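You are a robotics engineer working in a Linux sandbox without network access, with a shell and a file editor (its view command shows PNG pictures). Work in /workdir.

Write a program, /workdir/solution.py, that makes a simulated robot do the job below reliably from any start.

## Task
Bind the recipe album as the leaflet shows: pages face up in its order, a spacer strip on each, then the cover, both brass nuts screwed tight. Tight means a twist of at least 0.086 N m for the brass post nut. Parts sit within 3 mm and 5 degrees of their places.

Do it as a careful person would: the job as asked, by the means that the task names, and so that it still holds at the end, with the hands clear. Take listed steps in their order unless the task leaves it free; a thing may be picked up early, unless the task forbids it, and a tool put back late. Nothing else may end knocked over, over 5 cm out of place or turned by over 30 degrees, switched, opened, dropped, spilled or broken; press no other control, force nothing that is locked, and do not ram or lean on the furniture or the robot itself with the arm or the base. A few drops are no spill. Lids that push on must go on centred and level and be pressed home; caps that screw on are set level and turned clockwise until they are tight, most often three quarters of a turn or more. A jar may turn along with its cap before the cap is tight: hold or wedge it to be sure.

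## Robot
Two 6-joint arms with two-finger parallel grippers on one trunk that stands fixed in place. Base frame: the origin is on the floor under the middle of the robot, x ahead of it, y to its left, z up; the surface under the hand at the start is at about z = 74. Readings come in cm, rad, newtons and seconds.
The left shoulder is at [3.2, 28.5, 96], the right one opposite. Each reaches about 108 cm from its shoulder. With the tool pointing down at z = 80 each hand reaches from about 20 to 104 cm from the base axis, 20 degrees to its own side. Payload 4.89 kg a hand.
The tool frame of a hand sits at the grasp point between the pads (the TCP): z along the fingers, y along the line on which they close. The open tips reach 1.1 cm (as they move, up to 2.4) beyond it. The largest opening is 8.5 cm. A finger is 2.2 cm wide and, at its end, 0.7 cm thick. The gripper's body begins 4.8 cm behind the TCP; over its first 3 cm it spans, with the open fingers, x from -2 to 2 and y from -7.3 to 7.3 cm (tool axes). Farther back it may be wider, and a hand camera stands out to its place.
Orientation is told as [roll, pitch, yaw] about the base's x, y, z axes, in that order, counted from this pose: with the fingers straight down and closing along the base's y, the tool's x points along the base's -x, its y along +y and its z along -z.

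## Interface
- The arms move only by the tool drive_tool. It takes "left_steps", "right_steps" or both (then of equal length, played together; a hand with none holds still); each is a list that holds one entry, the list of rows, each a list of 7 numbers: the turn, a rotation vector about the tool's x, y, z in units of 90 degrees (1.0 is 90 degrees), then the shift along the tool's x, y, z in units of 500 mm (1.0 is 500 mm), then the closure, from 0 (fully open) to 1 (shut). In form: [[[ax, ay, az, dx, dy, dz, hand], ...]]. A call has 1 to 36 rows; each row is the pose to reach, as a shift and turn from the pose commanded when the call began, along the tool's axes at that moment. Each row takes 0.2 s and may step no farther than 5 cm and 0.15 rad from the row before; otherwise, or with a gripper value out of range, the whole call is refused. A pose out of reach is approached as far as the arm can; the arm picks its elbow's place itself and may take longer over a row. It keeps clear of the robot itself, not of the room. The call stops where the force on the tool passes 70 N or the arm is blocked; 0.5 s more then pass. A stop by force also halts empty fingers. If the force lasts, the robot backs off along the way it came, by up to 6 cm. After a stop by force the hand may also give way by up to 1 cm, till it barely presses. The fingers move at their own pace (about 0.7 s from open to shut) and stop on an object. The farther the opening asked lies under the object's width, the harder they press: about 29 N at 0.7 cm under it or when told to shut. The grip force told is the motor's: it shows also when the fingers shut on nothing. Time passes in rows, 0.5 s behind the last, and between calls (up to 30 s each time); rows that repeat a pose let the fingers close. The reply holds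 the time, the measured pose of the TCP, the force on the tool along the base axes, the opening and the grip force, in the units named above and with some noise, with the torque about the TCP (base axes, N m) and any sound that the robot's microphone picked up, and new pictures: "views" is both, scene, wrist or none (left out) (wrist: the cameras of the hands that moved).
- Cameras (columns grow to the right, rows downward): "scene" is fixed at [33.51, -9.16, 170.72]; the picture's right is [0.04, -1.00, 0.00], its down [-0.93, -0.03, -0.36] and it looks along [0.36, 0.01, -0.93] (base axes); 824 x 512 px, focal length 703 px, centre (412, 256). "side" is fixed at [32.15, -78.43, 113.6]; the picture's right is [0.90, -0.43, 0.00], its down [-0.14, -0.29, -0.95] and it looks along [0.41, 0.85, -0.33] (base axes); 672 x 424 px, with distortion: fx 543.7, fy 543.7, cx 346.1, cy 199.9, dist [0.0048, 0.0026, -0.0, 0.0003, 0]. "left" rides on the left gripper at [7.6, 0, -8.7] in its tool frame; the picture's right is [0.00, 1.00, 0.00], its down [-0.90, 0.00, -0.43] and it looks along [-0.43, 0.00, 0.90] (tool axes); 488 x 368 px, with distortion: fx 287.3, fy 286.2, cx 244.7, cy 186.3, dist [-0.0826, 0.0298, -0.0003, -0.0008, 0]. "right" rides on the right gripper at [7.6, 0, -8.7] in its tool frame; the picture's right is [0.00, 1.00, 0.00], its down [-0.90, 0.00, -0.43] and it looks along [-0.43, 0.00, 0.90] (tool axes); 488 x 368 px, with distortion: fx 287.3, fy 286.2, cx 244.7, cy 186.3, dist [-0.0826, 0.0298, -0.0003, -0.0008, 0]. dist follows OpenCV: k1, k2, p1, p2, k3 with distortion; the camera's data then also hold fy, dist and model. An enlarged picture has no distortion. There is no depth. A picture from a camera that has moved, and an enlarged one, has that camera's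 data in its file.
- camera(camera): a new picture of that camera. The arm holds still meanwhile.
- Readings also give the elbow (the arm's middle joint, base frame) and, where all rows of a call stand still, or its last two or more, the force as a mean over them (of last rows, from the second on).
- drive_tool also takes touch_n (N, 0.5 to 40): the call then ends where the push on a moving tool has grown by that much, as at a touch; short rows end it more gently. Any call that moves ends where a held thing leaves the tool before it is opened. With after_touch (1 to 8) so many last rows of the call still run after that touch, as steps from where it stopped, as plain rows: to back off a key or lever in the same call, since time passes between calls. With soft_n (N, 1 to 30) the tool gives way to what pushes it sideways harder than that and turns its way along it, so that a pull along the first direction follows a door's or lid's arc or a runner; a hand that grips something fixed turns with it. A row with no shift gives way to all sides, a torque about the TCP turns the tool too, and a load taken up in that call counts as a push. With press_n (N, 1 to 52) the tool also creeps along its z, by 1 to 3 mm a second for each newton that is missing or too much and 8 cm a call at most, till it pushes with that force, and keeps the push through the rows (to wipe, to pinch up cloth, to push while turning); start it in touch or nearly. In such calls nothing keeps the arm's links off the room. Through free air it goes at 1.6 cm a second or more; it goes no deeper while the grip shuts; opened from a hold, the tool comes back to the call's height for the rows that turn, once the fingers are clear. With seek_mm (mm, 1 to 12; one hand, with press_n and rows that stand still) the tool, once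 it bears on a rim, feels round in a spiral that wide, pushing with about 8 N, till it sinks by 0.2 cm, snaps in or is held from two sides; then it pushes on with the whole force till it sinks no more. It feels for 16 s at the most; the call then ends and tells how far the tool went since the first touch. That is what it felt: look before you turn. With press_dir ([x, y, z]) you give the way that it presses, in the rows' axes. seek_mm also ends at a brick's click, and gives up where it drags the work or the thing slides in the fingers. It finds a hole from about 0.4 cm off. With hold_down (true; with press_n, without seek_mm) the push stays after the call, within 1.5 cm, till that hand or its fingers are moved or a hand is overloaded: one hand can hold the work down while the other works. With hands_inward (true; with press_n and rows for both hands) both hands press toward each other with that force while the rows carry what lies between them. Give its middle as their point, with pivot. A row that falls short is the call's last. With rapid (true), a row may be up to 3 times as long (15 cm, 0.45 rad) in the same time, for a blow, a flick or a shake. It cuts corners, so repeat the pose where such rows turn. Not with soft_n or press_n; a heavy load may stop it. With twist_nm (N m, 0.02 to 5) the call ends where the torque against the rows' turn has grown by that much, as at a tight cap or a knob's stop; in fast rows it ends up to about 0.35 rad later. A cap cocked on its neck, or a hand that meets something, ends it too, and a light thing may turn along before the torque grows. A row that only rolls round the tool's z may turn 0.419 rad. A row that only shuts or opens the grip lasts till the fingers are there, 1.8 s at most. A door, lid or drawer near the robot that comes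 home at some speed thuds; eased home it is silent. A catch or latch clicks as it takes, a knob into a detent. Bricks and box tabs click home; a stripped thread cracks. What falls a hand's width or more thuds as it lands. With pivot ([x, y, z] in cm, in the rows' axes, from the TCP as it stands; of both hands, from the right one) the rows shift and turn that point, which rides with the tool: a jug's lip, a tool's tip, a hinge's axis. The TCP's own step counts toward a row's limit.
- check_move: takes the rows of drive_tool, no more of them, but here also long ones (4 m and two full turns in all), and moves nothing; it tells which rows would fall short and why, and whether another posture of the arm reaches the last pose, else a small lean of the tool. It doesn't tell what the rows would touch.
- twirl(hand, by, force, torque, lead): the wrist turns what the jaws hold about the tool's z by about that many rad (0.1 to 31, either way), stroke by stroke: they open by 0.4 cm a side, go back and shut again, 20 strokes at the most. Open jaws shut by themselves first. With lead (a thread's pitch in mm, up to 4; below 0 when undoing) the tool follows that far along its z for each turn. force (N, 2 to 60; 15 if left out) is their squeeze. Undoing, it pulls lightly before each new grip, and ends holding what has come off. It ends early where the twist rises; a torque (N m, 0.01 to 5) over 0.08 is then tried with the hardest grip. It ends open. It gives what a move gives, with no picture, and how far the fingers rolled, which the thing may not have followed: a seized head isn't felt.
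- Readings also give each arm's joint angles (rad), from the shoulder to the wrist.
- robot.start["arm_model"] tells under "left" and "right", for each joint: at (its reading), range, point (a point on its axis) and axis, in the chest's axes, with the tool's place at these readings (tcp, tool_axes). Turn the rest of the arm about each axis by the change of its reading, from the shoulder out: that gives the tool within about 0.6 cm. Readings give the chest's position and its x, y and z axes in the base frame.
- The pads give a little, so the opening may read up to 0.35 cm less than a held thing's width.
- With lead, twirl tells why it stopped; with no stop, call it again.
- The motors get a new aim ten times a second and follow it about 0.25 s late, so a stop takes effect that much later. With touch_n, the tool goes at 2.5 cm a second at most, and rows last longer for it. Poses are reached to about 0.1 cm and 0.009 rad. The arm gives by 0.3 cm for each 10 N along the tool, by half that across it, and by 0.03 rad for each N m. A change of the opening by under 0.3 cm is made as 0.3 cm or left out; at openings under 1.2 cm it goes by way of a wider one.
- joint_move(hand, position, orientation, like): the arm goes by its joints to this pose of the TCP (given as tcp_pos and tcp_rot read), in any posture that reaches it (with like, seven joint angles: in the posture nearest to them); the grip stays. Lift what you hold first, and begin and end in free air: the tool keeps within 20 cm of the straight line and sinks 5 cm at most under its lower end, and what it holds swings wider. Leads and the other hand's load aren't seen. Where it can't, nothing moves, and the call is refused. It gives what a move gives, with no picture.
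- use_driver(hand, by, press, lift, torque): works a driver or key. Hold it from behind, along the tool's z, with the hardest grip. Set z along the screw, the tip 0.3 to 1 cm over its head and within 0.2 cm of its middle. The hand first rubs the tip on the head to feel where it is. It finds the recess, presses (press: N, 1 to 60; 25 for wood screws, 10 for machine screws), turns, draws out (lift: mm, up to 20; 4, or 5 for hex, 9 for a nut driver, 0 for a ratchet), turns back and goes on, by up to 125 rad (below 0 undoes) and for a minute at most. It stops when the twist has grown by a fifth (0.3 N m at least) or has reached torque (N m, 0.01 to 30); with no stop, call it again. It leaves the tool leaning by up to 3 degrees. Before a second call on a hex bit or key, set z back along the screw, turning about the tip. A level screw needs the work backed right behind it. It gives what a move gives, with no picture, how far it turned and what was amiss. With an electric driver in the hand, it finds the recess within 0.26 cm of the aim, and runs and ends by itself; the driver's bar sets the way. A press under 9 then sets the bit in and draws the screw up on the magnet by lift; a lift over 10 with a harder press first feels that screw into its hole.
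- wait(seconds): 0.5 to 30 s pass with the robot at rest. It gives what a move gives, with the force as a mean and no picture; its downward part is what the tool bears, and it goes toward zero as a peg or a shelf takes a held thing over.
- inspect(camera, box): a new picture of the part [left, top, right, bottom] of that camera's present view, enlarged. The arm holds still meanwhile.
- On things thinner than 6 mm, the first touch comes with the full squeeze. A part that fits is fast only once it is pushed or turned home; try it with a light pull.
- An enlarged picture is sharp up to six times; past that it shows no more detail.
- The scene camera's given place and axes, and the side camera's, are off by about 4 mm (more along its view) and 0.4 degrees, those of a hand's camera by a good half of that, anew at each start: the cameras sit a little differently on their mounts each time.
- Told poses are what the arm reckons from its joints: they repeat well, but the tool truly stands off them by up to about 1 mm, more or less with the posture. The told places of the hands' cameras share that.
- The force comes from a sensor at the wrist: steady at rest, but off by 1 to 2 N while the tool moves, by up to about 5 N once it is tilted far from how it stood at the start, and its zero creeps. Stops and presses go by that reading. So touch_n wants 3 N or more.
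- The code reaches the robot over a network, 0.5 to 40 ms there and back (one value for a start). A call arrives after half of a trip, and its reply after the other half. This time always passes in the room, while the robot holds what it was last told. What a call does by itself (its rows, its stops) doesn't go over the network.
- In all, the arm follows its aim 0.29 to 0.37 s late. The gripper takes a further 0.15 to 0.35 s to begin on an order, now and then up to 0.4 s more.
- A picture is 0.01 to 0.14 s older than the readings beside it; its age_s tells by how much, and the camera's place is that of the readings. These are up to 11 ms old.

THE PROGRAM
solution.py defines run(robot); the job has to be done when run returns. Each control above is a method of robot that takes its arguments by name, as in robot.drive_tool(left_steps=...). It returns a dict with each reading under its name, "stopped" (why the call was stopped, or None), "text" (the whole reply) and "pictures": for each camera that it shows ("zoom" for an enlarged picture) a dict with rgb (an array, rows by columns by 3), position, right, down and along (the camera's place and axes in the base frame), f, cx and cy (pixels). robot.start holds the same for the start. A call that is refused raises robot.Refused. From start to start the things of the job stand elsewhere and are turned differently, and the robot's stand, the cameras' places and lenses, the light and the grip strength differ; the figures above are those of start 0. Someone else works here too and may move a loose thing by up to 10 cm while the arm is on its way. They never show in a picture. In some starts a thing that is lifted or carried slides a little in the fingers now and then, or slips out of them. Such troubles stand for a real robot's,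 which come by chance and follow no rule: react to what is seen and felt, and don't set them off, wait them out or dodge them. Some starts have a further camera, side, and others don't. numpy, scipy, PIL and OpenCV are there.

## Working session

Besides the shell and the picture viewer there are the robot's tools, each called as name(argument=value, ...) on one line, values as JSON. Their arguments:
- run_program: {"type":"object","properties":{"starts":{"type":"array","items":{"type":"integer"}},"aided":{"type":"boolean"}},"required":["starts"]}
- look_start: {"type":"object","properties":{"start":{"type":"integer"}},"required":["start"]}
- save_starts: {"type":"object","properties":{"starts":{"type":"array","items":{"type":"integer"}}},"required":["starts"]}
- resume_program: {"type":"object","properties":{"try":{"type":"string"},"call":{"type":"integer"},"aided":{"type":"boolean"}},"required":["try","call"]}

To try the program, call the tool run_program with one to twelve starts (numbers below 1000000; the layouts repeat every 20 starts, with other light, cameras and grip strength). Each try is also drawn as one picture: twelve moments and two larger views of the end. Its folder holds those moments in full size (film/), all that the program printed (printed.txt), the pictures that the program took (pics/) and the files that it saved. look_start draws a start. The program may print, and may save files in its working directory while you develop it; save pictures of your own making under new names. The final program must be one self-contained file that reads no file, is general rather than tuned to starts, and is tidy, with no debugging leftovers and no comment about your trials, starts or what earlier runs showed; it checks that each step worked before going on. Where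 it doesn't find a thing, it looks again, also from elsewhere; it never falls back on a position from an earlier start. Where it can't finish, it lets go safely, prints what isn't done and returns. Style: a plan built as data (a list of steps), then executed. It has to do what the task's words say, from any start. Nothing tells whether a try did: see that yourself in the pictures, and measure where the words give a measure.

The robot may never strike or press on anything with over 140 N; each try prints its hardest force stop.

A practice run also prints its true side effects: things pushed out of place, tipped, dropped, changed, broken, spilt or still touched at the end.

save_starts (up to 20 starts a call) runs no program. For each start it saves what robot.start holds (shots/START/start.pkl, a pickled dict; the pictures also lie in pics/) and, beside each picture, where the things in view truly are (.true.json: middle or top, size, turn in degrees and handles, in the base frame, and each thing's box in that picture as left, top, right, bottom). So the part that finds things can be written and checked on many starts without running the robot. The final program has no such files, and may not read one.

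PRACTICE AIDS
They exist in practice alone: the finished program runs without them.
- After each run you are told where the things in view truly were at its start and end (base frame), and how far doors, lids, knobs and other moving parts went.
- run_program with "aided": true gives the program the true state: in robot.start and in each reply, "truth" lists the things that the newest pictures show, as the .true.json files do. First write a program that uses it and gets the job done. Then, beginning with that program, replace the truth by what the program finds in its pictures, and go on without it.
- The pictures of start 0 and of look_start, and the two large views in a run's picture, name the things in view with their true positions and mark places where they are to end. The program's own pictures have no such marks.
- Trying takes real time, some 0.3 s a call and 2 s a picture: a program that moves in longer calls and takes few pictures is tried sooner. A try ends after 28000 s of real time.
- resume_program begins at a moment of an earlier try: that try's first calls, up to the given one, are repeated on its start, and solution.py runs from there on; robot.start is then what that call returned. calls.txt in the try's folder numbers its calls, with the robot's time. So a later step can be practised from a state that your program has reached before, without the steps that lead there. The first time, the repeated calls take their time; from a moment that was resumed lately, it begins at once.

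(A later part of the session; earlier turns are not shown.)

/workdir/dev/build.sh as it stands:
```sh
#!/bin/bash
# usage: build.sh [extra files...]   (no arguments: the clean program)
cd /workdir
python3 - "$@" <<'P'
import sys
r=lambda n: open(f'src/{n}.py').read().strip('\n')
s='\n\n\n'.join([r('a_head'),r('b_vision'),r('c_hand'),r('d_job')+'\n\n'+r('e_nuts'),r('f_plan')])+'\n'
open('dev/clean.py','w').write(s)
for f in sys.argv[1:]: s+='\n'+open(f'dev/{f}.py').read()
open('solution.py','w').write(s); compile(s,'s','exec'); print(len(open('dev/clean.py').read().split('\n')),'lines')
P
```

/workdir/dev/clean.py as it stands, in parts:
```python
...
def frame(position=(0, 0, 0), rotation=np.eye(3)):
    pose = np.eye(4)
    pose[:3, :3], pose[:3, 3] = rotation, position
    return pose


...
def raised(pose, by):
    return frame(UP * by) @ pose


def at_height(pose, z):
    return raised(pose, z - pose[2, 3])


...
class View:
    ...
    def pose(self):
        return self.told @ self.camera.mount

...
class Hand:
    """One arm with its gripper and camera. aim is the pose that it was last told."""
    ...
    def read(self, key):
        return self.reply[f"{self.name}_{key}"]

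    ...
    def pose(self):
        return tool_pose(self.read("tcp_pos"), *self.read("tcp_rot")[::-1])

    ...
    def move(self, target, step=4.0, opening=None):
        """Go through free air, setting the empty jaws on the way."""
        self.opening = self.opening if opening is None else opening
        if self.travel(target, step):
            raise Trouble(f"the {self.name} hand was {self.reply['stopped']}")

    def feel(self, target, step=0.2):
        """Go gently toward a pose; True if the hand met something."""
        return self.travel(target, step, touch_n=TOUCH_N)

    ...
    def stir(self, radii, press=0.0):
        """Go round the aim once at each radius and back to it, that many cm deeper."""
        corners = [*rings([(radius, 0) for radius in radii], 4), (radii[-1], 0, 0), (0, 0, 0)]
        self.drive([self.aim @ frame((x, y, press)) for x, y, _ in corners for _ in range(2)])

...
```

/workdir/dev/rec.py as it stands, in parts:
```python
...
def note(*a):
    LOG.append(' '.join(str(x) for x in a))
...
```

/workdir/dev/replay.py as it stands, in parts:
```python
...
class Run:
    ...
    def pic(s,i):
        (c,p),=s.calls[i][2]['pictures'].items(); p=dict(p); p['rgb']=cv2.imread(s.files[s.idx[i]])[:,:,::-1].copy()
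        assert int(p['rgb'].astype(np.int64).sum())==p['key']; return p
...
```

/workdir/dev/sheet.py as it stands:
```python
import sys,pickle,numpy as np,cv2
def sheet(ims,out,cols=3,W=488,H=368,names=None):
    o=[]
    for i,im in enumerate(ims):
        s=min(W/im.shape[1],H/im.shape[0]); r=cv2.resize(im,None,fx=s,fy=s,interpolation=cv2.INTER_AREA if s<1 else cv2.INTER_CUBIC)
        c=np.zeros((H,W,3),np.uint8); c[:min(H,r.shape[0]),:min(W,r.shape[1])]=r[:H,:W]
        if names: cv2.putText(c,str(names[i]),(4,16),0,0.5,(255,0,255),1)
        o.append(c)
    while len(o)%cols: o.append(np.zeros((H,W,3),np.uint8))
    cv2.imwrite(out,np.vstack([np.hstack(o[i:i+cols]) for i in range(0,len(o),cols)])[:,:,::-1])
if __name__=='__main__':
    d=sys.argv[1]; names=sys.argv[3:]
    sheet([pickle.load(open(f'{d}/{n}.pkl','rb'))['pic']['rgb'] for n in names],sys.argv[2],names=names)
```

run_program(starts=[2,19], aided=true)

```text
start 2: the program ran to its end; ended at 162 s after 109 calls; force stops 0; side effects: none; picture: runs/013_start2/film.png
truly, at the start (base frame, cm): red recipe page middle [72.7, 14.0, 76.1], turned -90.0 degrees; spacer strip middle [55.5, -9.0, 76.0], turned -90.0 degrees; yellow recipe page middle [72.7, -32.0, 76.1], turned -90.0 degrees; spacer strip middle [51.0, -9.0, 76.0], turned -90.0 degrees; teal recipe page middle [53.3, 14.0, 76.1], turned -90.0 degrees; spacer strip middle [55.5, -32.0, 76.0], turned -90.0 degrees; pink recipe page middle [63.0, 14.0, 76.1], turned -90.0 degrees; spacer strip middle [51.0, -32.0, 76.0], turned -90.0 degrees; album title cover middle [63.5, -32.0, 76.0], turned -90.0 degrees; brass post nut middle [71.3, 2.0, 75.6], turned -8.0 degrees; brass post nut middle [80.6, 1.7,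 74.5], turned -114.0 degrees; album back cover middle [64.0, -9.0, 77.9], turned -90.0 degrees; grey project board middle [63.0, -9.0, 75.5], turned -90.0 degrees
truly, at the end (base frame, cm): red recipe page middle [72.7, 14.0, 76.1], turned -90.0 degrees; spacer strip middle [55.5, -9.0, 76.0], turned -90.0 degrees; yellow recipe page middle [72.7, -32.0, 76.1], turned -90.0 degrees; spacer strip middle [51.0, -9.0, 76.0], turned -90.0 degrees; teal recipe page middle [53.3, 14.0, 76.1], turned -90.0 degrees; spacer strip middle [55.5, -32.0, 76.0], turned -90.0 degrees; pink recipe page middle [63.0, 14.0, 76.1], turned -90.0 degrees; spacer strip middle [51.0, -32.0, 76.0], turned -90.0 degrees; album title cover middle [63.5, -32.0, 76.0], turned -90.0 degrees; brass post nut middle [71.3, 2.1, 75.6], turned -10.0 degrees; brass post nut middle [80.6, 1.7, 74.5], turned -114.0 degrees; album back cover middle [64.0, -9.0, 77.9], turned -90.0 degrees; grey project board middle [63.0, -9.0, 75.5], turned -90.0 degrees; album leaflet middle [92.0, 4.1, 87.3], turned -88.0 degrees
Trying to put a nut on the right post: the nut did not go onto the post.
Trying to put a nut on the right post: the nut did not go onto the post.
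Not done: put a nut on the right post; screw the right nut down; put a nut on the left post; screw the left nut down; check the album with the hands clear.
clock 162.2 real 181 calls 110

start 19: the program ran to its end; ended at 158 s after 109 calls; force stops 0; side effects: none; picture: runs/013_start19/film.png
truly, at the start (base frame, cm): red recipe page middle [82.7, 34.0, 76.1], turned -90.0 degrees; spacer strip middle [65.5, 11.0, 76.0], turned -90.0 degrees; yellow recipe page middle [82.7, -12.0, 76.1], turned -90.0 degrees; spacer strip middle [61.0, 11.0, 76.0], turned -90.0 degrees; teal recipe page middle [63.3, 34.0, 76.1], turned -90.0 degrees; spacer strip middle [65.5, -12.0, 76.0], turned -90.0 degrees; pink recipe page middle [73.0, 34.0, 76.1], turned -90.0 degrees; spacer strip middle [61.0, -12.0, 76.0], turned -90.0 degrees; album title cover middle [73.5, -12.0, 76.0], turned -90.0 degrees; brass post nut middle [91.8, 30.1, 74.8], turned 48.0 degrees; brass post nut middle [81.5, 1.9, 75.6], turned 150.0 degrees; album back cover middle [74.0, 11.0, 77.9], turned -90.0 degrees; grey project board middle [73.0, 11.0, 75.5], turned -90.0 degrees
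truly, at the end (base frame, cm): red recipe page middle [82.7, 34.0, 76.1], turned -90.0 degrees; spacer strip middle [65.5, 11.0, 76.0], turned -90.0 degrees; yellow recipe page middle [82.7, -12.0, 76.5], turned -92.0 degrees; spacer strip middle [61.0, 11.0, 76.0], turned -90.0 degrees; teal recipe page middle [63.3, 34.0, 76.1], turned -90.0 degrees; spacer strip middle [65.5, -12.0, 76.0], turned -90.0 degrees; pink recipe page middle [73.0, 34.0, 76.1], turned -90.0 degrees; spacer strip middle [61.0, -12.0, 76.0], turned -90.0 degrees; album title cover middle [73.5, -12.0, 76.0], turned -90.0 degrees; brass post nut middle [91.8, 30.1, 74.8], turned 48.0 degrees; brass post nut middle [81.6, 1.9, 78.8], turned 151.0 degrees; album back cover middle [85.5, -2.0, 77.3], turned 114.0 degrees; grey project board middle [73.0, 11.0, 75.5], turned -90.0 degrees; album leaflet middle [101.9, 11.2, 87.3], turned -91.0 degrees
Trying to put a nut on the right post: the nut did not go onto the post.
Trying to put a nut on the right post: the nut did not go onto the post.
Not done: put a nut on the right post; screw the right nut down; put a nut on the left post; screw the left nut down; check the album with the hands clear.
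clock 157.8 real 168 calls 110
```

```bash
cd /workdir && cat > dev/lg.sh <<'E'
#!/bin/bash
# lg.sh RUN FROMPATTERN [lines]
sed -n "/$2/,\$p" /workdir/runs/$1/log.txt | grep -v ' camera \| inspect \|park' | sed 's/ T\[[^]]*\]//; s/stopped in //; s/(\(left\|right\) hand): the force on the tool changed.*/touch/; s/, /,/g' | cut -c1-170 | head -${3:-40}
E
chmod +x dev/lg.sh; dev/lg.sh 013_start19 'put a nut' 56 | grep -v 'move p\|overview' ; dev/lg.sh 013_start2 'put a nut' 56 | grep 'start_nut.feel\|refit\|fit_album\|grip'
```

```text
== put a nut on the right post after call 46 clock 64.3 real 63
    > loose_nuts [[81.5,1.4,75.4],[91.8,29.6,75.4]]
    > locate_nut [81.43  1.89 75.67] axis [-0.03  0.    1.  ] near [81.48  1.45 75.35]
    > plan_grasp [81.43  1.89 77.68] ypr [-0.  0.  0.] w 1.6
    > fit_album [73.96 10.98 76.53] r[ 0.   0.  -0.2] mount [-0.05  0.04  0.02] r[0.  0.1 0. ]
    > refit_nut [81.44  1.87 75.63] guess [81.43  1.89 75.64] share 0.92
  #66 93.7 l take_nut.feel p[81.47,1.93,77.68] r[0.0,0.002,-0.002] F[1.0,0.3,0.5] op 2.49 
  #67 94.9 l grip.jaws p[81.47,1.93,77.7] r[0.0,0.002,-0.002] F[1.2,0.1,0.9] op 1.59 
  #70 99.8 l wind_back.roll p[76.01,6.15,83.04] r[0.003,0.0,2.758] F[0.2,0.8,-0.1] op 1.59 
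    > refit_nut [75.91  6.19 80.99] guess [76.05  6.19 80.99] share 0.52
  #73 103.0 l start_nut.feel p[76.04,6.15,82.17] r[0.003,0.0,2.73] F[0.4,0.8,0.8] op 1.59 STOP row 13 touch
!! TROUBLE the nut did not go onto the post
  #75 108.7 l execute.let_go p[81.47,1.92,83.61] r[-0.002,0.002,0.007] F[-0.1,-0.1,0.4] op 1.59 
  #76 112.5 l let_go.feel p[81.49,1.9,77.69] r[-0.003,0.002,-0.002] F[0.7,0.0,0.2] op 1.59 
  #77 113.6 l release.jaws p[81.49,1.9,77.69] r[-0.003,0.002,-0.002] F[0.7,0.8,0.2] op 2.52 
== put a nut on the right post after call 77 clock 113.6 real 116
    > loose_nuts [[81.5,1.4,75.4],[91.8,29.6,75.4]]
    > locate_nut [81.49  1.9  75.61] axis [-0.03  0.    1.  ] near [81.48  1.45 75.35]
    > plan_grasp [81.49  1.9  77.68] ypr [-0.  0.  0.] w 1.6
    > fit_album [73.97 10.97 76.53] r[ 0.   0.  -0.2] mount [-0.05  0.04  0.02] r[0.  0.1 0. ]
    > refit_nut [81.49  1.86 75.63] guess [81.49  1.9  75.64] share 0.93
  #98 139.0 l take_nut.feel p[81.5,1.87,77.7] r[-0.004,0.003,0.004] F[0.8,0.4,0.5] op 2.49 
  #99 140.2 l grip.jaws p[81.5,1.87,77.71] r[-0.004,0.003,0.004] F[0.8,0.3,0.8] op 1.59 
  #102 145.1 l wind_back.roll p[75.98,6.11,83.08] r[0.005,0.002,2.758] F[1.1,0.8,0.0] op 1.59 
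    > refit_nut [75.9   6.13 81.01] guess [75.99  6.1  81.01] share 0.53
  #105 148.5 l start_nut.feel p[76.02,6.07,82.09] r[0.014,0.003,2.732] F[0.3,1.1,-0.6] op 1.59 STOP row 14 touch
!! TROUBLE the nut did not go onto the post
  #107 154.3 l execute.let_go p[81.54,1.88,83.59] r[0.0,0.003,0.005] F[0.6,1.0,-0.9] op 1.59 
  #108 156.7 l let_go.feel p[81.56,1.89,80.86] r[-0.007,0.0,0.007] F[0.4,0.7,1.1] op 1.59 STOP row 9 touch
  #109 157.8 l release.jaws p[81.55,1.88,80.85] r[0.002,-0.002,0.007] F[0.1,1.4,0.3] op 2.52 
    > fit_album [64.05 -9.03 76.47] r[ 0.  0. -0.] mount [0.01 0.03 0.04] r[ 0.  -0.1 -0. ]
    > refit_nut [71.34  1.95 75.57] guess [71.35  1.95 75.58] share 0.94
  #67 94.6 r grip.jaws p[71.32,1.92,77.62] r[0.0,0.002,0.002] F[-0.4,0.7,0.1] op 1.55 
    > refit_nut [ 66.07 -13.89  80.92] guess [ 66.03 -14.03  80.92] share 0.52
  #73 103.5 r start_nut.feel p[66.1,-14.04,82.11] r[-0.003,-0.003,3.126] F[-0.4,0.0,0.1] op 1.55 STOP row 13 touch
    > fit_album [64.07 -9.02 76.47] r[0. 0. 0.] mount [0.01 0.03 0.04] r[ 0.  -0.1 -0. ]
    > refit_nut [71.39  2.01 75.57] guess [71.38  2.01 75.58] share 0.95
  #99 141.9 r grip.jaws p[71.48,2.05,77.66] r[-0.002,0.004,-0.002] F[-0.1,-0.3,0.5] op 1.55 
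    > refit_nut [ 66.11 -13.92  80.93] guess [ 66.13 -14.02  80.93] share 0.52
  #105 150.6 r start_nut.feel p[66.07,-14.04,82.16] r[0.0,-0.002,3.136] F[-0.2,0.0,0.4] op 1.55 STOP row 12 touch
```

```bash
cd /workdir && grep -E '#(6[0-9]|70) ' runs/013_start19/log.txt | grep -v 'camera\|inspect' | cut -c1-100; cat > dev/x1.py <<'E'
def dev_run(robot):
    h=Hand(robot,'right'); h.opening=0.8
    base=at_height(h.aim,82.5)
    def tr():
        r=robot.camera(camera='right'); note([(t['centre'],t['tilt']) for t in r['truth'] if 'back' in t['name'] or ('nut' in t['name'] and t['centre'][2]>77)])
    for d in [(0,0),(-.1,0),(0,.1),(0,-.1),(.1,0),(.2,0),(0,-.2)]:
        note('d',d)
        p=frame((*d,0))@base
        h.move(p); h.feel(raised(p,-1.2),step=0.1)
        if h.pose[2,3]>82.0:
            h.stir([0.1],press=0.1); h.feel(raised(p,-1.2),step=0.1)
        h.move(p,step=0.2); tr()
E
dev/build.sh rec x1; cat > dev/v4.py <<'E'
exec(open('dev/replay.py').read())
ims=[]
for n in ('013_start2','013_start19'):
    R=Run(n); ims+=[R.pic(i)['rgb'] for i in (64,71,72)]
sheet(ims,'dev/a1.png',3,400,300)
E
python3 dev/v4.py
```

```text
  #60 85.8 l rise.move p[76.1, 10.68, 83.64] r[0.001, -0.002, -1.569] F[0.6, -0.4, 0.4] T[0.05, 0.09
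  #61 89.0 l take_nut.move p[81.49, 1.92, 84.52] r[0.0, 0.002, -0.002] F[0.0, 0.8, 0.5] T[-0.11, 0.0
  #62 90.1 l take_nut.move p[81.46, 1.92, 80.67] r[0.0, 0.002, -0.002] F[0.4, 0.8, 0.7] T[-0.11, 0.0
  #65 91.8 l take_nut.move p[81.47, 1.92, 79.3] r[0.0, 0.0, -0.002] F[1.1, 0.9, 0.0] T[-0.13, 0.15, 
  #66 93.7 l take_nut.feel p[81.47, 1.93, 77.68] r[0.0, 0.002, -0.002] F[1.0, 0.3, 0.5] T[-0.04, 0.1
  #67 94.9 l grip.jaws p[81.47, 1.93, 77.7] r[0.0, 0.002, -0.002] F[1.2, 0.1, 0.9] T[-0.01, 0.18, 0.
  #68 96.5 l rise.move p[81.5, 1.91, 83.06] r[0.0, 0.002, -0.002] F[1.0, 0.6, 0.1] T[-0.1, 0.15, -0.
  #69 97.6 l start_nut.move p[75.97, 5.96, 83.08] r[0.0, 0.002, -0.002] F[0.5, 0.3, -0.2] T[-0.04, 0
  #70 99.8 l wind_back.roll p[76.01, 6.15, 83.04] r[0.003, 0.0, 2.758] F[0.2, 0.8, -0.1] T[-0.12, 0.
1185 lines
```

resume_program(try="013_start2", call=70, aided=true)

```text
start 2: the program ran to its end; ended at 147 s after 34 calls; force stops 0; side effects: ra nut0 is still touched; picture: runs/014_start2/film.png
truly, at the start (base frame, cm): red recipe page middle [72.7, 14.0, 76.1], turned -90.0 degrees; spacer strip middle [55.5, -9.0, 76.0], turned -90.0 degrees; yellow recipe page middle [72.7, -32.0, 76.1], turned -90.0 degrees; spacer strip middle [51.0, -9.0, 76.0], turned -90.0 degrees; teal recipe page middle [53.3, 14.0, 76.1], turned -90.0 degrees; spacer strip middle [55.5, -32.0, 76.0], turned -90.0 degrees; pink recipe page middle [63.0, 14.0, 76.1], turned -90.0 degrees; spacer strip middle [51.0, -32.0, 76.0], turned -90.0 degrees; album title cover middle [63.5, -32.0, 76.0], turned -90.0 degrees; brass post nut middle [71.3, 2.0, 75.6], turned -8.0 degrees; brass post nut middle [80.6, 1.7, 74.5], turned -114.0 degrees; album back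 cover middle [64.0, -9.0, 77.9], turned -90.0 degrees; grey project board middle [63.0, -9.0, 75.5], turned -90.0 degrees
truly, at the end (base frame, cm): red recipe page middle [72.7, 14.0, 76.1], turned -90.0 degrees; spacer strip middle [55.5, -9.0, 76.0], turned -90.0 degrees; yellow recipe page middle [72.7, -32.0, 76.1], turned -90.0 degrees; spacer strip middle [51.0, -9.0, 76.0], turned -90.0 degrees; teal recipe page middle [53.3, 14.0, 76.1], turned -90.0 degrees; spacer strip middle [55.5, -32.0, 76.0], turned -90.0 degrees; pink recipe page middle [63.0, 14.0, 76.1], turned -90.0 degrees; spacer strip middle [51.0, -32.0, 76.0], turned -90.0 degrees; album title cover middle [63.5, -32.0, 76.0], turned -90.0 degrees; brass post nut middle [66.0, -14.1, 80.5], turned 166.0 degrees; brass post nut middle [80.6, 1.7, 74.5], turned -114.0 degrees; album back cover middle [64.0, -9.1, 78.7], turned -90.0 degrees; grey project board middle [63.0, -9.0, 75.5], turned -90.0 degrees; album leaflet middle [92.0, 4.1, 87.3], turned -88.0 degrees
clock 147.2 real 95 calls 35
```

```bash
cd /workdir && dev/lg.sh 014_start2 'd (' 70
```

```text
d (0,0)
  #1 101.3 r dev_run.move p[66.08,-14.03,82.56] r[-0.004,-0.003,3.126] F[-0.3,0.0,0.1] op 1.55 
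  #2 103.4 r dev_run.feel p[66.09,-14.02,82.09] r[-0.004,-0.003,3.126] F[-0.7,0.0,0.5] op 1.55 STOP row 8 touch
  #3 106.4 r dev_run.stir p[66.04,-14.01,81.98] r[-0.004,-0.003,3.126] F[-0.3,-0.2,0.1] op 1.55 
  #4 108.1 r dev_run.feel p[66.06,-14.03,81.79] r[-0.004,-0.003,3.126] F[-0.6,0.0,0.7] op 1.55 STOP row 6 touch
  #5 109.7 r dev_run.move p[66.06,-14.05,82.45] r[-0.004,-0.003,3.126] F[-0.4,0.4,-0.9] op 1.55 
[([66.0,-13.9,80.5],0),([64.0,-8.9,78.6],0)]
d (-0.1,0)
  #7 110.7 r dev_run.move p[65.96,-14.06,82.44] r[-0.004,-0.003,3.126] F[-0.2,0.5,-1.0] op 1.55 
  #8 113.3 r dev_run.feel p[65.96,-14.03,81.78] r[-0.004,-0.003,3.126] F[-0.2,0.3,0.6] op 1.55 STOP row 10 touch
  #9 114.9 r dev_run.move p[65.96,-14.05,82.51] r[-0.004,-0.003,3.126] F[-0.7,0.2,-0.8] op 1.55 
[([65.9,-13.9,80.5],0),([63.9,-8.9,78.7],0)]
d (0,0.1)
  #11 116.0 r dev_run.move p[66.07,-13.92,82.51] r[-0.004,-0.003,3.126] F[-0.8,0.4,-0.6] op 1.55 
  #12 118.5 r dev_run.feel p[66.09,-13.96,81.91] r[-0.007,-0.002,3.126] F[-0.4,0.4,1.3] op 1.58 STOP row 10 touch
  #13 119.9 r dev_run.move p[66.09,-13.96,82.47] r[-0.002,-0.002,3.126] F[-0.6,0.3,-0.7] op 1.58 
[([66.1,-13.8,80.5],2),([64.1,-8.8,78.8],2)]
d (0,-0.1)
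  #15 120.9 r dev_run.move p[66.01,-14.15,82.45] r[-0.002,-0.002,3.126] F[-0.3,0.0,-0.8] op 1.55 
  #16 123.6 r dev_run.feel p[66.04,-14.11,81.8] r[-0.002,-0.002,3.126] F[-0.3,0.5,0.2] op 1.55 STOP row 11 touch
  #17 125.2 r dev_run.move p[66.04,-14.14,82.47] r[-0.002,-0.002,3.126] F[-0.1,-0.3,-0.6] op 1.55 
[([66.0,-14.0,80.5],1),([64.0,-9.0,78.7],1)]
d (0.1,0)
  #19 126.2 r dev_run.move p[66.12,-14.02,82.54] r[-0.002,-0.002,3.126] F[-0.1,-0.1,-0.7] op 1.55 
  #20 128.5 r dev_run.feel p[66.14,-14.05,81.9] r[-0.009,-0.001,3.126] F[-0.7,0.0,0.2] op 1.58 STOP row 9 touch
  #21 129.9 r dev_run.move p[66.14,-14.05,82.55] r[0.002,0.0,3.126] F[-0.4,-0.3,-0.7] op 1.55 
[([66.1,-13.9,80.6],2),([64.2,-8.8,78.9],2)]
d (0.2,0)
  #23 131.0 r dev_run.move p[66.23,-14.05,82.54] r[0.002,0.0,3.126] F[-0.4,0.2,-0.5] op 1.55 
  #24 132.3 r dev_run.feel p[66.26,-13.99,82.46] r[0.002,0.0,3.126] F[-0.2,0.2,0.6] op 1.55 STOP row 4 touch
  #25 135.3 r dev_run.stir p[66.26,-14.02,82.43] r[0.002,0.002,3.126] F[0.6,0.1,2.7] op 1.55 
  #26 136.7 r dev_run.feel p[66.24,-14.01,82.42] r[0.002,0.0,3.126] F[0.2,-0.1,1.2] op 1.55 STOP row 4 touch
  #27 137.7 r dev_run.move p[66.24,-14.01,82.5] r[0.0,0.0,3.126] F[-0.4,0.0,-0.3] op 1.55 
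[([66.2,-13.9,80.6],0),([64.2,-8.9,78.7],0)]
d (0,-0.2)
  #29 138.7 r dev_run.move p[66.06,-14.24,82.49] r[0.0,0.0,3.126] F[-0.1,0.1,-0.5] op 1.55 
  #30 140.0 r dev_run.feel p[66.11,-14.22,82.4] r[0.002,0.0,3.127] F[0.1,0.5,0.8] op 1.55 STOP row 4 touch
  #31 143.1 r dev_run.stir p[66.04,-14.2,82.32] r[0.002,0.0,3.126] F[-0.5,0.1,-0.3] op 1.55 
  #32 145.6 r dev_run.feel p[66.04,-14.2,81.74] r[0.0,0.0,3.126] F[0.3,0.0,0.4] op 1.55 STOP row 10 touch
  #33 147.2 r dev_run.move p[66.05,-14.22,82.47] r[0.002,0.0,3.126] F[0.1,0.1,-0.6] op 1.55 
[([66.0,-14.1,80.5],1),([64.0,-9.1,78.7],1)]
```

View /workdir/dev/a1.png

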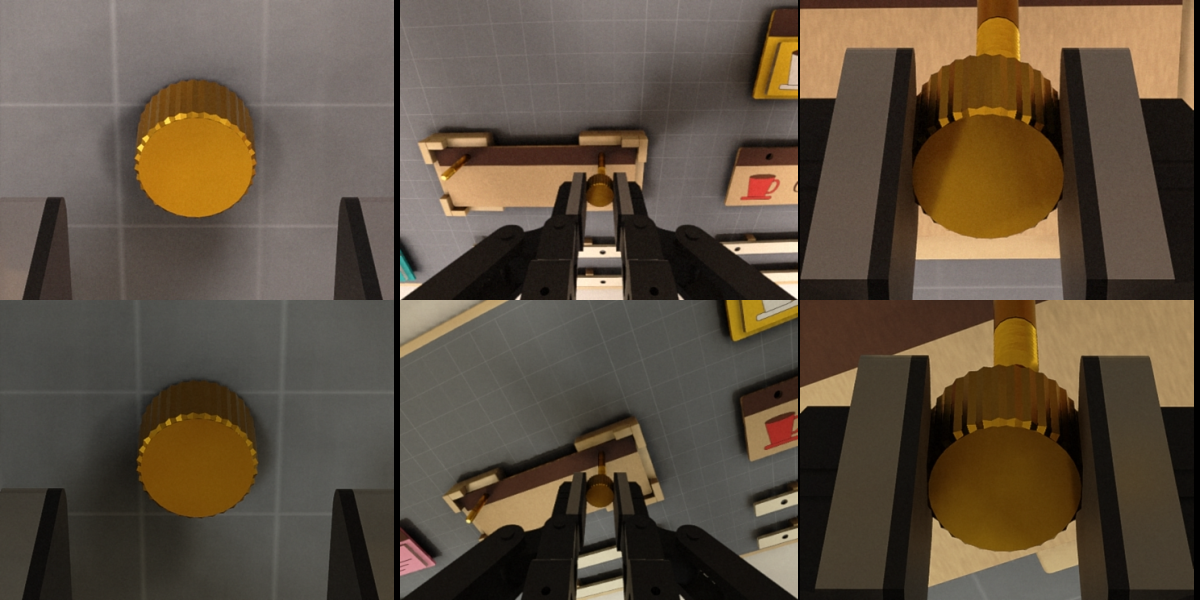

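```bash
cd /workdir && cat src/a_head.py src/c_hand.py
```

```text
"""Bind the recipe album: pages in the leaflet's order, a strip on each, the cover, two nuts.

Lengths are in cm, angles in rad, poses are 4 x 4 matrices in the base frame.
A sheet's frame lies in the middle of its top face: x across it toward the spine, y along it.
The album's frame is that of its back cover. A nut's z points out of its closed top.
"""
import itertools
from collections import namedtuple

import cv2
import numpy as np
from scipy.optimize import least_squares
from scipy.spatial.transform import Rotation

# ---------------------------------------------------------------- the kit

TABLE_Z = 74.0                  # rough; the hands feel for the true heights
BOARD_HALF = (15.0, 33.0)
BOARD_THICK = 1.1
RISER = 0.8                     # loose sheets lie this high over the board
ALBUM_RISE = 1.44               # top of the back cover over the board
CRADLE_HALF = (3.5, 8.3)
HALF_LENGTH = 7.5
RELIEF = 0.3                    # raised print on a page, as thick as a strip
POSTS = np.array([[2.0, -5.0, 3.06], [2.0, 5.0, 3.06]])     # their tips
SHOULDER = 2.18                 # under this height a post is thicker
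PLAY = 0.1                      # a stir this wide centres the posts' thin ends in the holes
NUT_RADIUS, NUT_HALF = 0.8, 0.55
NUT_LEAD_IN = 0.35              # a nut slips this far onto its post before the thread takes
PITCH = 0.08
TIGHT_NM = 0.16                 # well over the 0.086 N m that count as tight
LEAFLET_LEAN = np.radians(60)
LEAFLET_SIZE = (30.0, 42.0)
LEAFLET_PAGES = [(22.6, 0.0), (22.8, -13.5), (13.9, 13.5), (14.0, 0.0)]    # steps 2 to 5

# Tones against the board's grey: log red/green, log blue/green, log green; then their spreads.
COLOURS = {
    "red": ((1.15, -0.12, -0.65), (0.28, 0.18, 0.6)),
    "yellow": ((0.23, -1.35, 0.45), (0.16, 0.38, 0.6)),
    "teal": ((-1.0, -0.04, 0.28), (0.33, 0.16, 0.6)),
    "pink": ((0.41, 0.09, 0.33), (0.14, 0.10, 0.5)),
    "kraft": ((0.2, -0.35, 0.38), (0.10, 0.12, 0.45)),
    "cream": ((0.05, -0.11, 0.88), (0.08, 0.09, 0.32)),
    "brown": ((0.39, -0.2, -0.74), (0.16, 0.16, 0.45)),
}
PAGE_COLOURS = ("pink", "red", "teal", "yellow")


def patch(colour, x0, x1, y0, y1, margin):
    """Pattern of a rectangle that has a colour which its surroundings lack."""
    around = [(x0 - margin, x0, y0, y1), (x1, x1 + margin, y0, y1),
              (x0, x1, y0 - margin, y0), (x0, x1, y1, y1 + margin)]
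    return [(colour, 1.0, (x0, x1, y0, y1))] + [(colour, -0.25, box) for box in around]


def sheet_pattern(colour, cup=0.0):
    """Pattern of a page or cover; cup weighs the red cup that marks the title cover."""
    body = [(c, 0.7 * w, box) for c, w, box in patch(colour, -2.7, 1.2, -7.5, 7.5, 0.8)]
    return body + [("brown", 0.3, (1.2, 2.7, -7.5, 7.5)), ("red", cup, (-1.8, 0.2, 4.2, 5.8))]


# face: the span across the sheet that has its colour; holes: how far off its middle they lie.
Kind = namedtuple("Kind", "name colour width thick face holes pattern least_score")
KINDS = {c: Kind(c + " page", c, 5.4, 0.2, (-2.7, 1.2), 2.0, sheet_pattern(c), 0.3)
         for c in PAGE_COLOURS}
KINDS["cover"] = Kind("title cover", "kraft", 5.4, 0.24, (-2.7, 1.2), 2.0,
                      sheet_pattern("kraft", cup=0.5), 0.6)
KINDS["strip"] = Kind("spacer strip", "cream", 1.4, 0.3, (-0.7, 0.7), 0.0,
                      patch("cream", -0.7, 0.7, -7.5, 7.5, 0.7), 0.35)
ALBUM_PATTERN = [("kraft", 0.5, (-2.7, 1.2, -8.2, 8.2)), ("brown", 0.4, (1.2, 2.7, -7.5, 7.5)),
                 ("kraft", 0.1, (1.2, 3.2, 7.6, 8.2)), ("kraft", 0.1, (1.2, 3.2, -8.2, -7.6)),
                 ("red", -0.5, (-1.8, 0.2, 4.2, 5.8))]
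BOARD_PATTERN = patch("dark", -14.3, 14.3, -32.3, 32.3, 2.0)
LEAFLET_PATTERN = (patch("dark", 2.7, 7.15, -19.65, -7.5, 1.0)
                   + [("dark", 0.5, (3.3, 6.8, -5.0, 5.0))]
                   + [("dark", 0.1, (x - 1, x + 1, y - 4, y + 4)) for x, y in LEAFLET_PAGES]
                   + [("dark", -0.3, (9.0, 26.0, y - 1, y + 1)) for y in (-6.75, 6.75)])
NUT_PATTERN = ([("brass", 1.0, (-0.55, 0.55, -0.55, 0.55))]
               + [("brass", -0.5, box) for _, _, box in patch("brass", -1.2, 1.2, -1.2, 1.2, 0.6)[1:]])


class Trouble(Exception):
    """A step did not work out as it should."""


# ---------------------------------------------------------------- geometry

UP = np.array([0.0, 0.0, 1.0])
FINGERS_DOWN = np.diag([-1.0, 1.0, -1.0])


def frame(position=(0, 0, 0), rotation=np.eye(3)):
    pose = np.eye(4)
    pose[:3, :3], pose[:3, 3] = rotation, position
    return pose


def turned(position, yaw=0.0, pitch=0.0, roll=0.0):
    return frame(position, Rotation.from_euler("xyz", [roll, pitch, yaw]).as_matrix())


def tool_pose(position, yaw=0.0, pitch=0.0, roll=0.0):
    return turned(position, yaw, pitch, roll) @ frame(rotation=FINGERS_DOWN)


def tool_angles(pose):
    """Yaw, pitch and roll as tool_pose takes them."""
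    return Rotation.from_matrix(pose[:3, :3] @ FINGERS_DOWN).as_euler("xyz")[::-1]


def nudge(vector):
    return frame(vector[:3], Rotation.from_rotvec(vector[3:]).as_matrix())


def inverse(pose):
    return np.linalg.inv(pose)


def carried(pose, points):
    return np.asarray(points, float) @ pose[:3, :3].T + pose[:3, 3]


def raised(pose, by):
    return frame(UP * by) @ pose


def at_height(pose, z):
    return raised(pose, z - pose[2, 3])


def yaw_of(pose):
    return np.arctan2(-pose[0, 1], pose[1, 1])


def wrapped(angle):
    return (angle + np.pi) % (2 * np.pi) - np.pi


def unit(vectors):
    return vectors / np.linalg.norm(vectors, axis=-1, keepdims=True)


def square_to(directions):
    return directions[..., ::-1] * (1, -1)


def gap(one, other):
    """Distance and angle between two poses."""
    step = inverse(one) @ other
    return np.linalg.norm(step[:3, 3]), Rotation.from_matrix(step[:3, :3]).magnitude()


def along_axis(position, axis):
    """A pose whose z is the given axis."""
    return turned(position, np.arctan2(axis[1], axis[0]), np.arccos(np.clip(axis[2], -1, 1)))


def rings(profile, count=48):
    """Points on a body of revolution, given as (radius, height) pairs."""
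    angles = np.linspace(0, 2 * np.pi, count, endpoint=False)
    return np.array([(r * np.cos(a), r * np.sin(a), z) for r, z in profile for a in angles])


NUT_BODY = rings([(0.76, -0.55), (0.8, -0.51), (0.8, 0.49), (0.74, 0.55)])
POST_BODY = rings([(0.14, 0.0), (0.255, -0.22), (0.255, -0.7)])


# ---------------------------------------------------------------- moving

WIDE_OPEN = 8.5
ROWS_PER_CALL = 36
TOUCH_N = 3.5
ARM_GIVE = 0.03                 # cm for each newton along the tool
AIM_GRAIN = (0.06, 0.006)       # the arm reaches its aim to within this, in cm and rad
ARM_ROOT = (6.0, 42.0, 96.0)    # of the left arm
WRIST_OFFSET, WRIST_LENGTH, ARM_REACH = 13.4, 24.2, 90.0
WRIST_ROLL = 2.9
PARKED = (45.0, 46.0, 98.0)     # the left hand, out of the scene camera's way
FINGER_HALF = 1.1


def finger_reach(opening):
    """How far the fingertips stand beyond the TCP."""
    return np.interp(opening, [1.6, 3.0, 5.4, 6.5, 8.5], [2.42, 2.35, 2.04, 1.76, 1.1])


def gripper_points(opening):
    """Points on the outside of the fingers, the gripper's body and the hand camera."""
    tip, inner = finger_reach(opening), opening / 2
    sections = [(tip, -1.1, 1.1, inner, inner + 0.7), (1.4, -1.1, 1.1, inner, inner + 0.9),
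                (0.4, -1.1, 1.1, inner, inner + 1.3), (-1.5, -1.5, 1.5, inner, inner + 2.8),
                (-4.8, -2.2, 2.2, 0, 7.3), (-7.8, -4.2, 4.2, 0, 7.3), (-6.0, 5.0, 11.0, 0, 4.5)]
    return np.array([(x, way * y, z) for z, x0, x1, y0, y1 in sections for way in (-1, 1)
                     for x in np.linspace(x0, x1, 5) for y in (y0, y1)])


def clearance(points, boxes):
    """The least distance from points to boxes, each given as (pose, low corner, high corner)."""
    return min(np.maximum(low - local, local - high).max(axis=-1).min()
               for pose, low, high in boxes for local in [carried(inverse(pose), points)])


class Hand:
    """One arm with its gripper and camera. aim is the pose that it was last told."""

    def __init__(self, robot, name):
        self.robot, self.name = robot, name
        self.side = 1 if name == "left" else -1
        self.camera = Camera(robot, name)
        self.reply = robot.start
        self.aim = self.pose
        self.opening = min(self.read("opening"), WIDE_OPEN)
        self.root = np.multiply(ARM_ROOT, (1, self.side, 1))
        self.album_z = None         # the back cover's height as this hand felt it
        self.taken_at = None        # where the hand stood when it gripped what it holds

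    def read(self, key):
        return self.reply[f"{self.name}_{key}"]

    @property
    def pose(self):
        return tool_pose(self.read("tcp_pos"), *self.read("tcp_rot")[::-1])

    def wrist(self, pose):
        return carried(pose, (0, 0, -WRIST_LENGTH)) - self.root

    def stretch(self, pose):
        return np.linalg.norm(self.wrist(pose))

    def attitude(self, pose):
        """A pose's lean from the vertical as a rotation vector, and its yaw in the wrist's range."""
        axis = np.cross(-UP, pose[:3, 2])
        lean = axis / np.sinc(np.arccos(np.clip(-pose[2, 2], -1, 1)) / np.pi)
        x, y, _ = self.wrist(pose)
        heading = np.arctan2(y, x) + self.side * np.arcsin(WRIST_OFFSET / np.hypot(x, y))
        yaw = yaw_of(nudge(np.append([0, 0, 0], -lean)) @ pose)
        return np.append(lean, heading + np.clip(wrapped(yaw - heading), -3.03, 3.03))

    def drive(self, poses, **options):
        """Run one row for each pose; True if the call was stopped on the way."""
        steps = [inverse(self.aim) @ pose for pose in poses]
        rows = [[*Rotation.from_matrix(step[:3, :3]).as_rotvec() / (np.pi / 2),
                 *step[:3, 3] / 50, 1 - self.opening / WIDE_OPEN] for step in steps]
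        options[self.name + "_steps"] = [np.array(rows).tolist()]
        self.reply = self.robot.drive_tool(**options)
        self.follow(poses[-1])
        return self.reply["stopped"] is not None

    def follow(self, aim):
        """Take the aim to be this pose, as far as the readings bear that out."""
        pushed = ARM_GIVE * max(np.linalg.norm(self.read("contact_force")) - 2.5, 0)
        step = inverse(self.pose) @ aim
        off = np.append(step[:3, 3], Rotation.from_matrix(step[:3, :3]).as_rotvec())
        limit = np.repeat(np.add(AIM_GRAIN, (pushed, pushed / 20)), 3)
        self.aim = self.pose @ nudge(np.where(np.abs(off) > 3 * limit, 0, off.clip(-limit, limit)))

    def travel(self, target, step, **options):
        """Go to a pose in a straight line, step cm to a row; True if stopped on the way."""
        start, end = (np.append(p[:3, 3], self.attitude(p)) for p in (self.aim, target))
        way = end - start
        count = int(max(np.linalg.norm(way[:3]) / step,
                        (np.linalg.norm(way[3:6]) + abs(way[6])) / 0.14)) + 1
        poses = [nudge(v[:6]) @ tool_pose((0, 0, 0), v[6])
                 for v in np.linspace(start, end, count + 1)[1:]]
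        poses.append(poses[-1])
        return any(self.drive(poses[i:i + ROWS_PER_CALL], **options)
                   for i in range(0, len(poses), ROWS_PER_CALL))

    def move(self, target, step=4.0, opening=None):
        """Go through free air, setting the empty jaws on the way."""
        self.opening = self.opening if opening is None else opening
        if self.travel(target, step):
            raise Trouble(f"the {self.name} hand was {self.reply['stopped']}")

    def feel(self, target, step=0.2):
        """Go gently toward a pose; True if the hand met something."""
        return self.travel(target, step, touch_n=TOUCH_N)

    def rise(self, z, step=2.0):
        if self.aim[2, 3] < z - 0.1:
            self.move(at_height(self.aim, z), step)

    def jaws(self, opening):
        self.opening = opening
        self.drive([self.aim])

    def grip(self, width):
        self.jaws(width - 0.8)
        self.taken_at = self.aim
        if not -0.4 < self.read("opening") - width < 0.25:
            raise Trouble(f"the {self.name} hand did not get a proper hold")

    def holds(self):
        return self.taken_at is not None and self.read("opening") > self.opening + 0.25

    def release(self):
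        self.jaws(min(self.read("opening") + 0.9, WIDE_OPEN))
        self.taken_at = None

    def roll(self, angle, sink=0.0, **options):
        """Turn the wrist about the tool's axis; True if stopped on the way."""
        shares = np.linspace(0, 1, int(abs(angle) / 0.41) + 2)[1:]
        return self.drive([self.aim @ turned((0, 0, sink * s), angle * s) for s in shares],
                          **options)

    def wind_back(self):
        self.roll(-WRIST_ROLL - self.read("joint angles")[6])

    def stir(self, radii, press=0.0):
        """Go round the aim once at each radius and back to it, that many cm deeper."""
        corners = [*rings([(radius, 0) for radius in radii], 4), (radii[-1], 0, 0), (0, 0, 0)]
        self.drive([self.aim @ frame((x, y, press)) for x, y, _ in corners for _ in range(2)])

    def park(self):
        parked = tool_pose(np.multiply(PARKED, (1, self.side, 1)), -self.side * np.pi / 2)
        if gap(self.aim, parked)[0] > 1:
            self.move(parked, opening=WIDE_OPEN)
```

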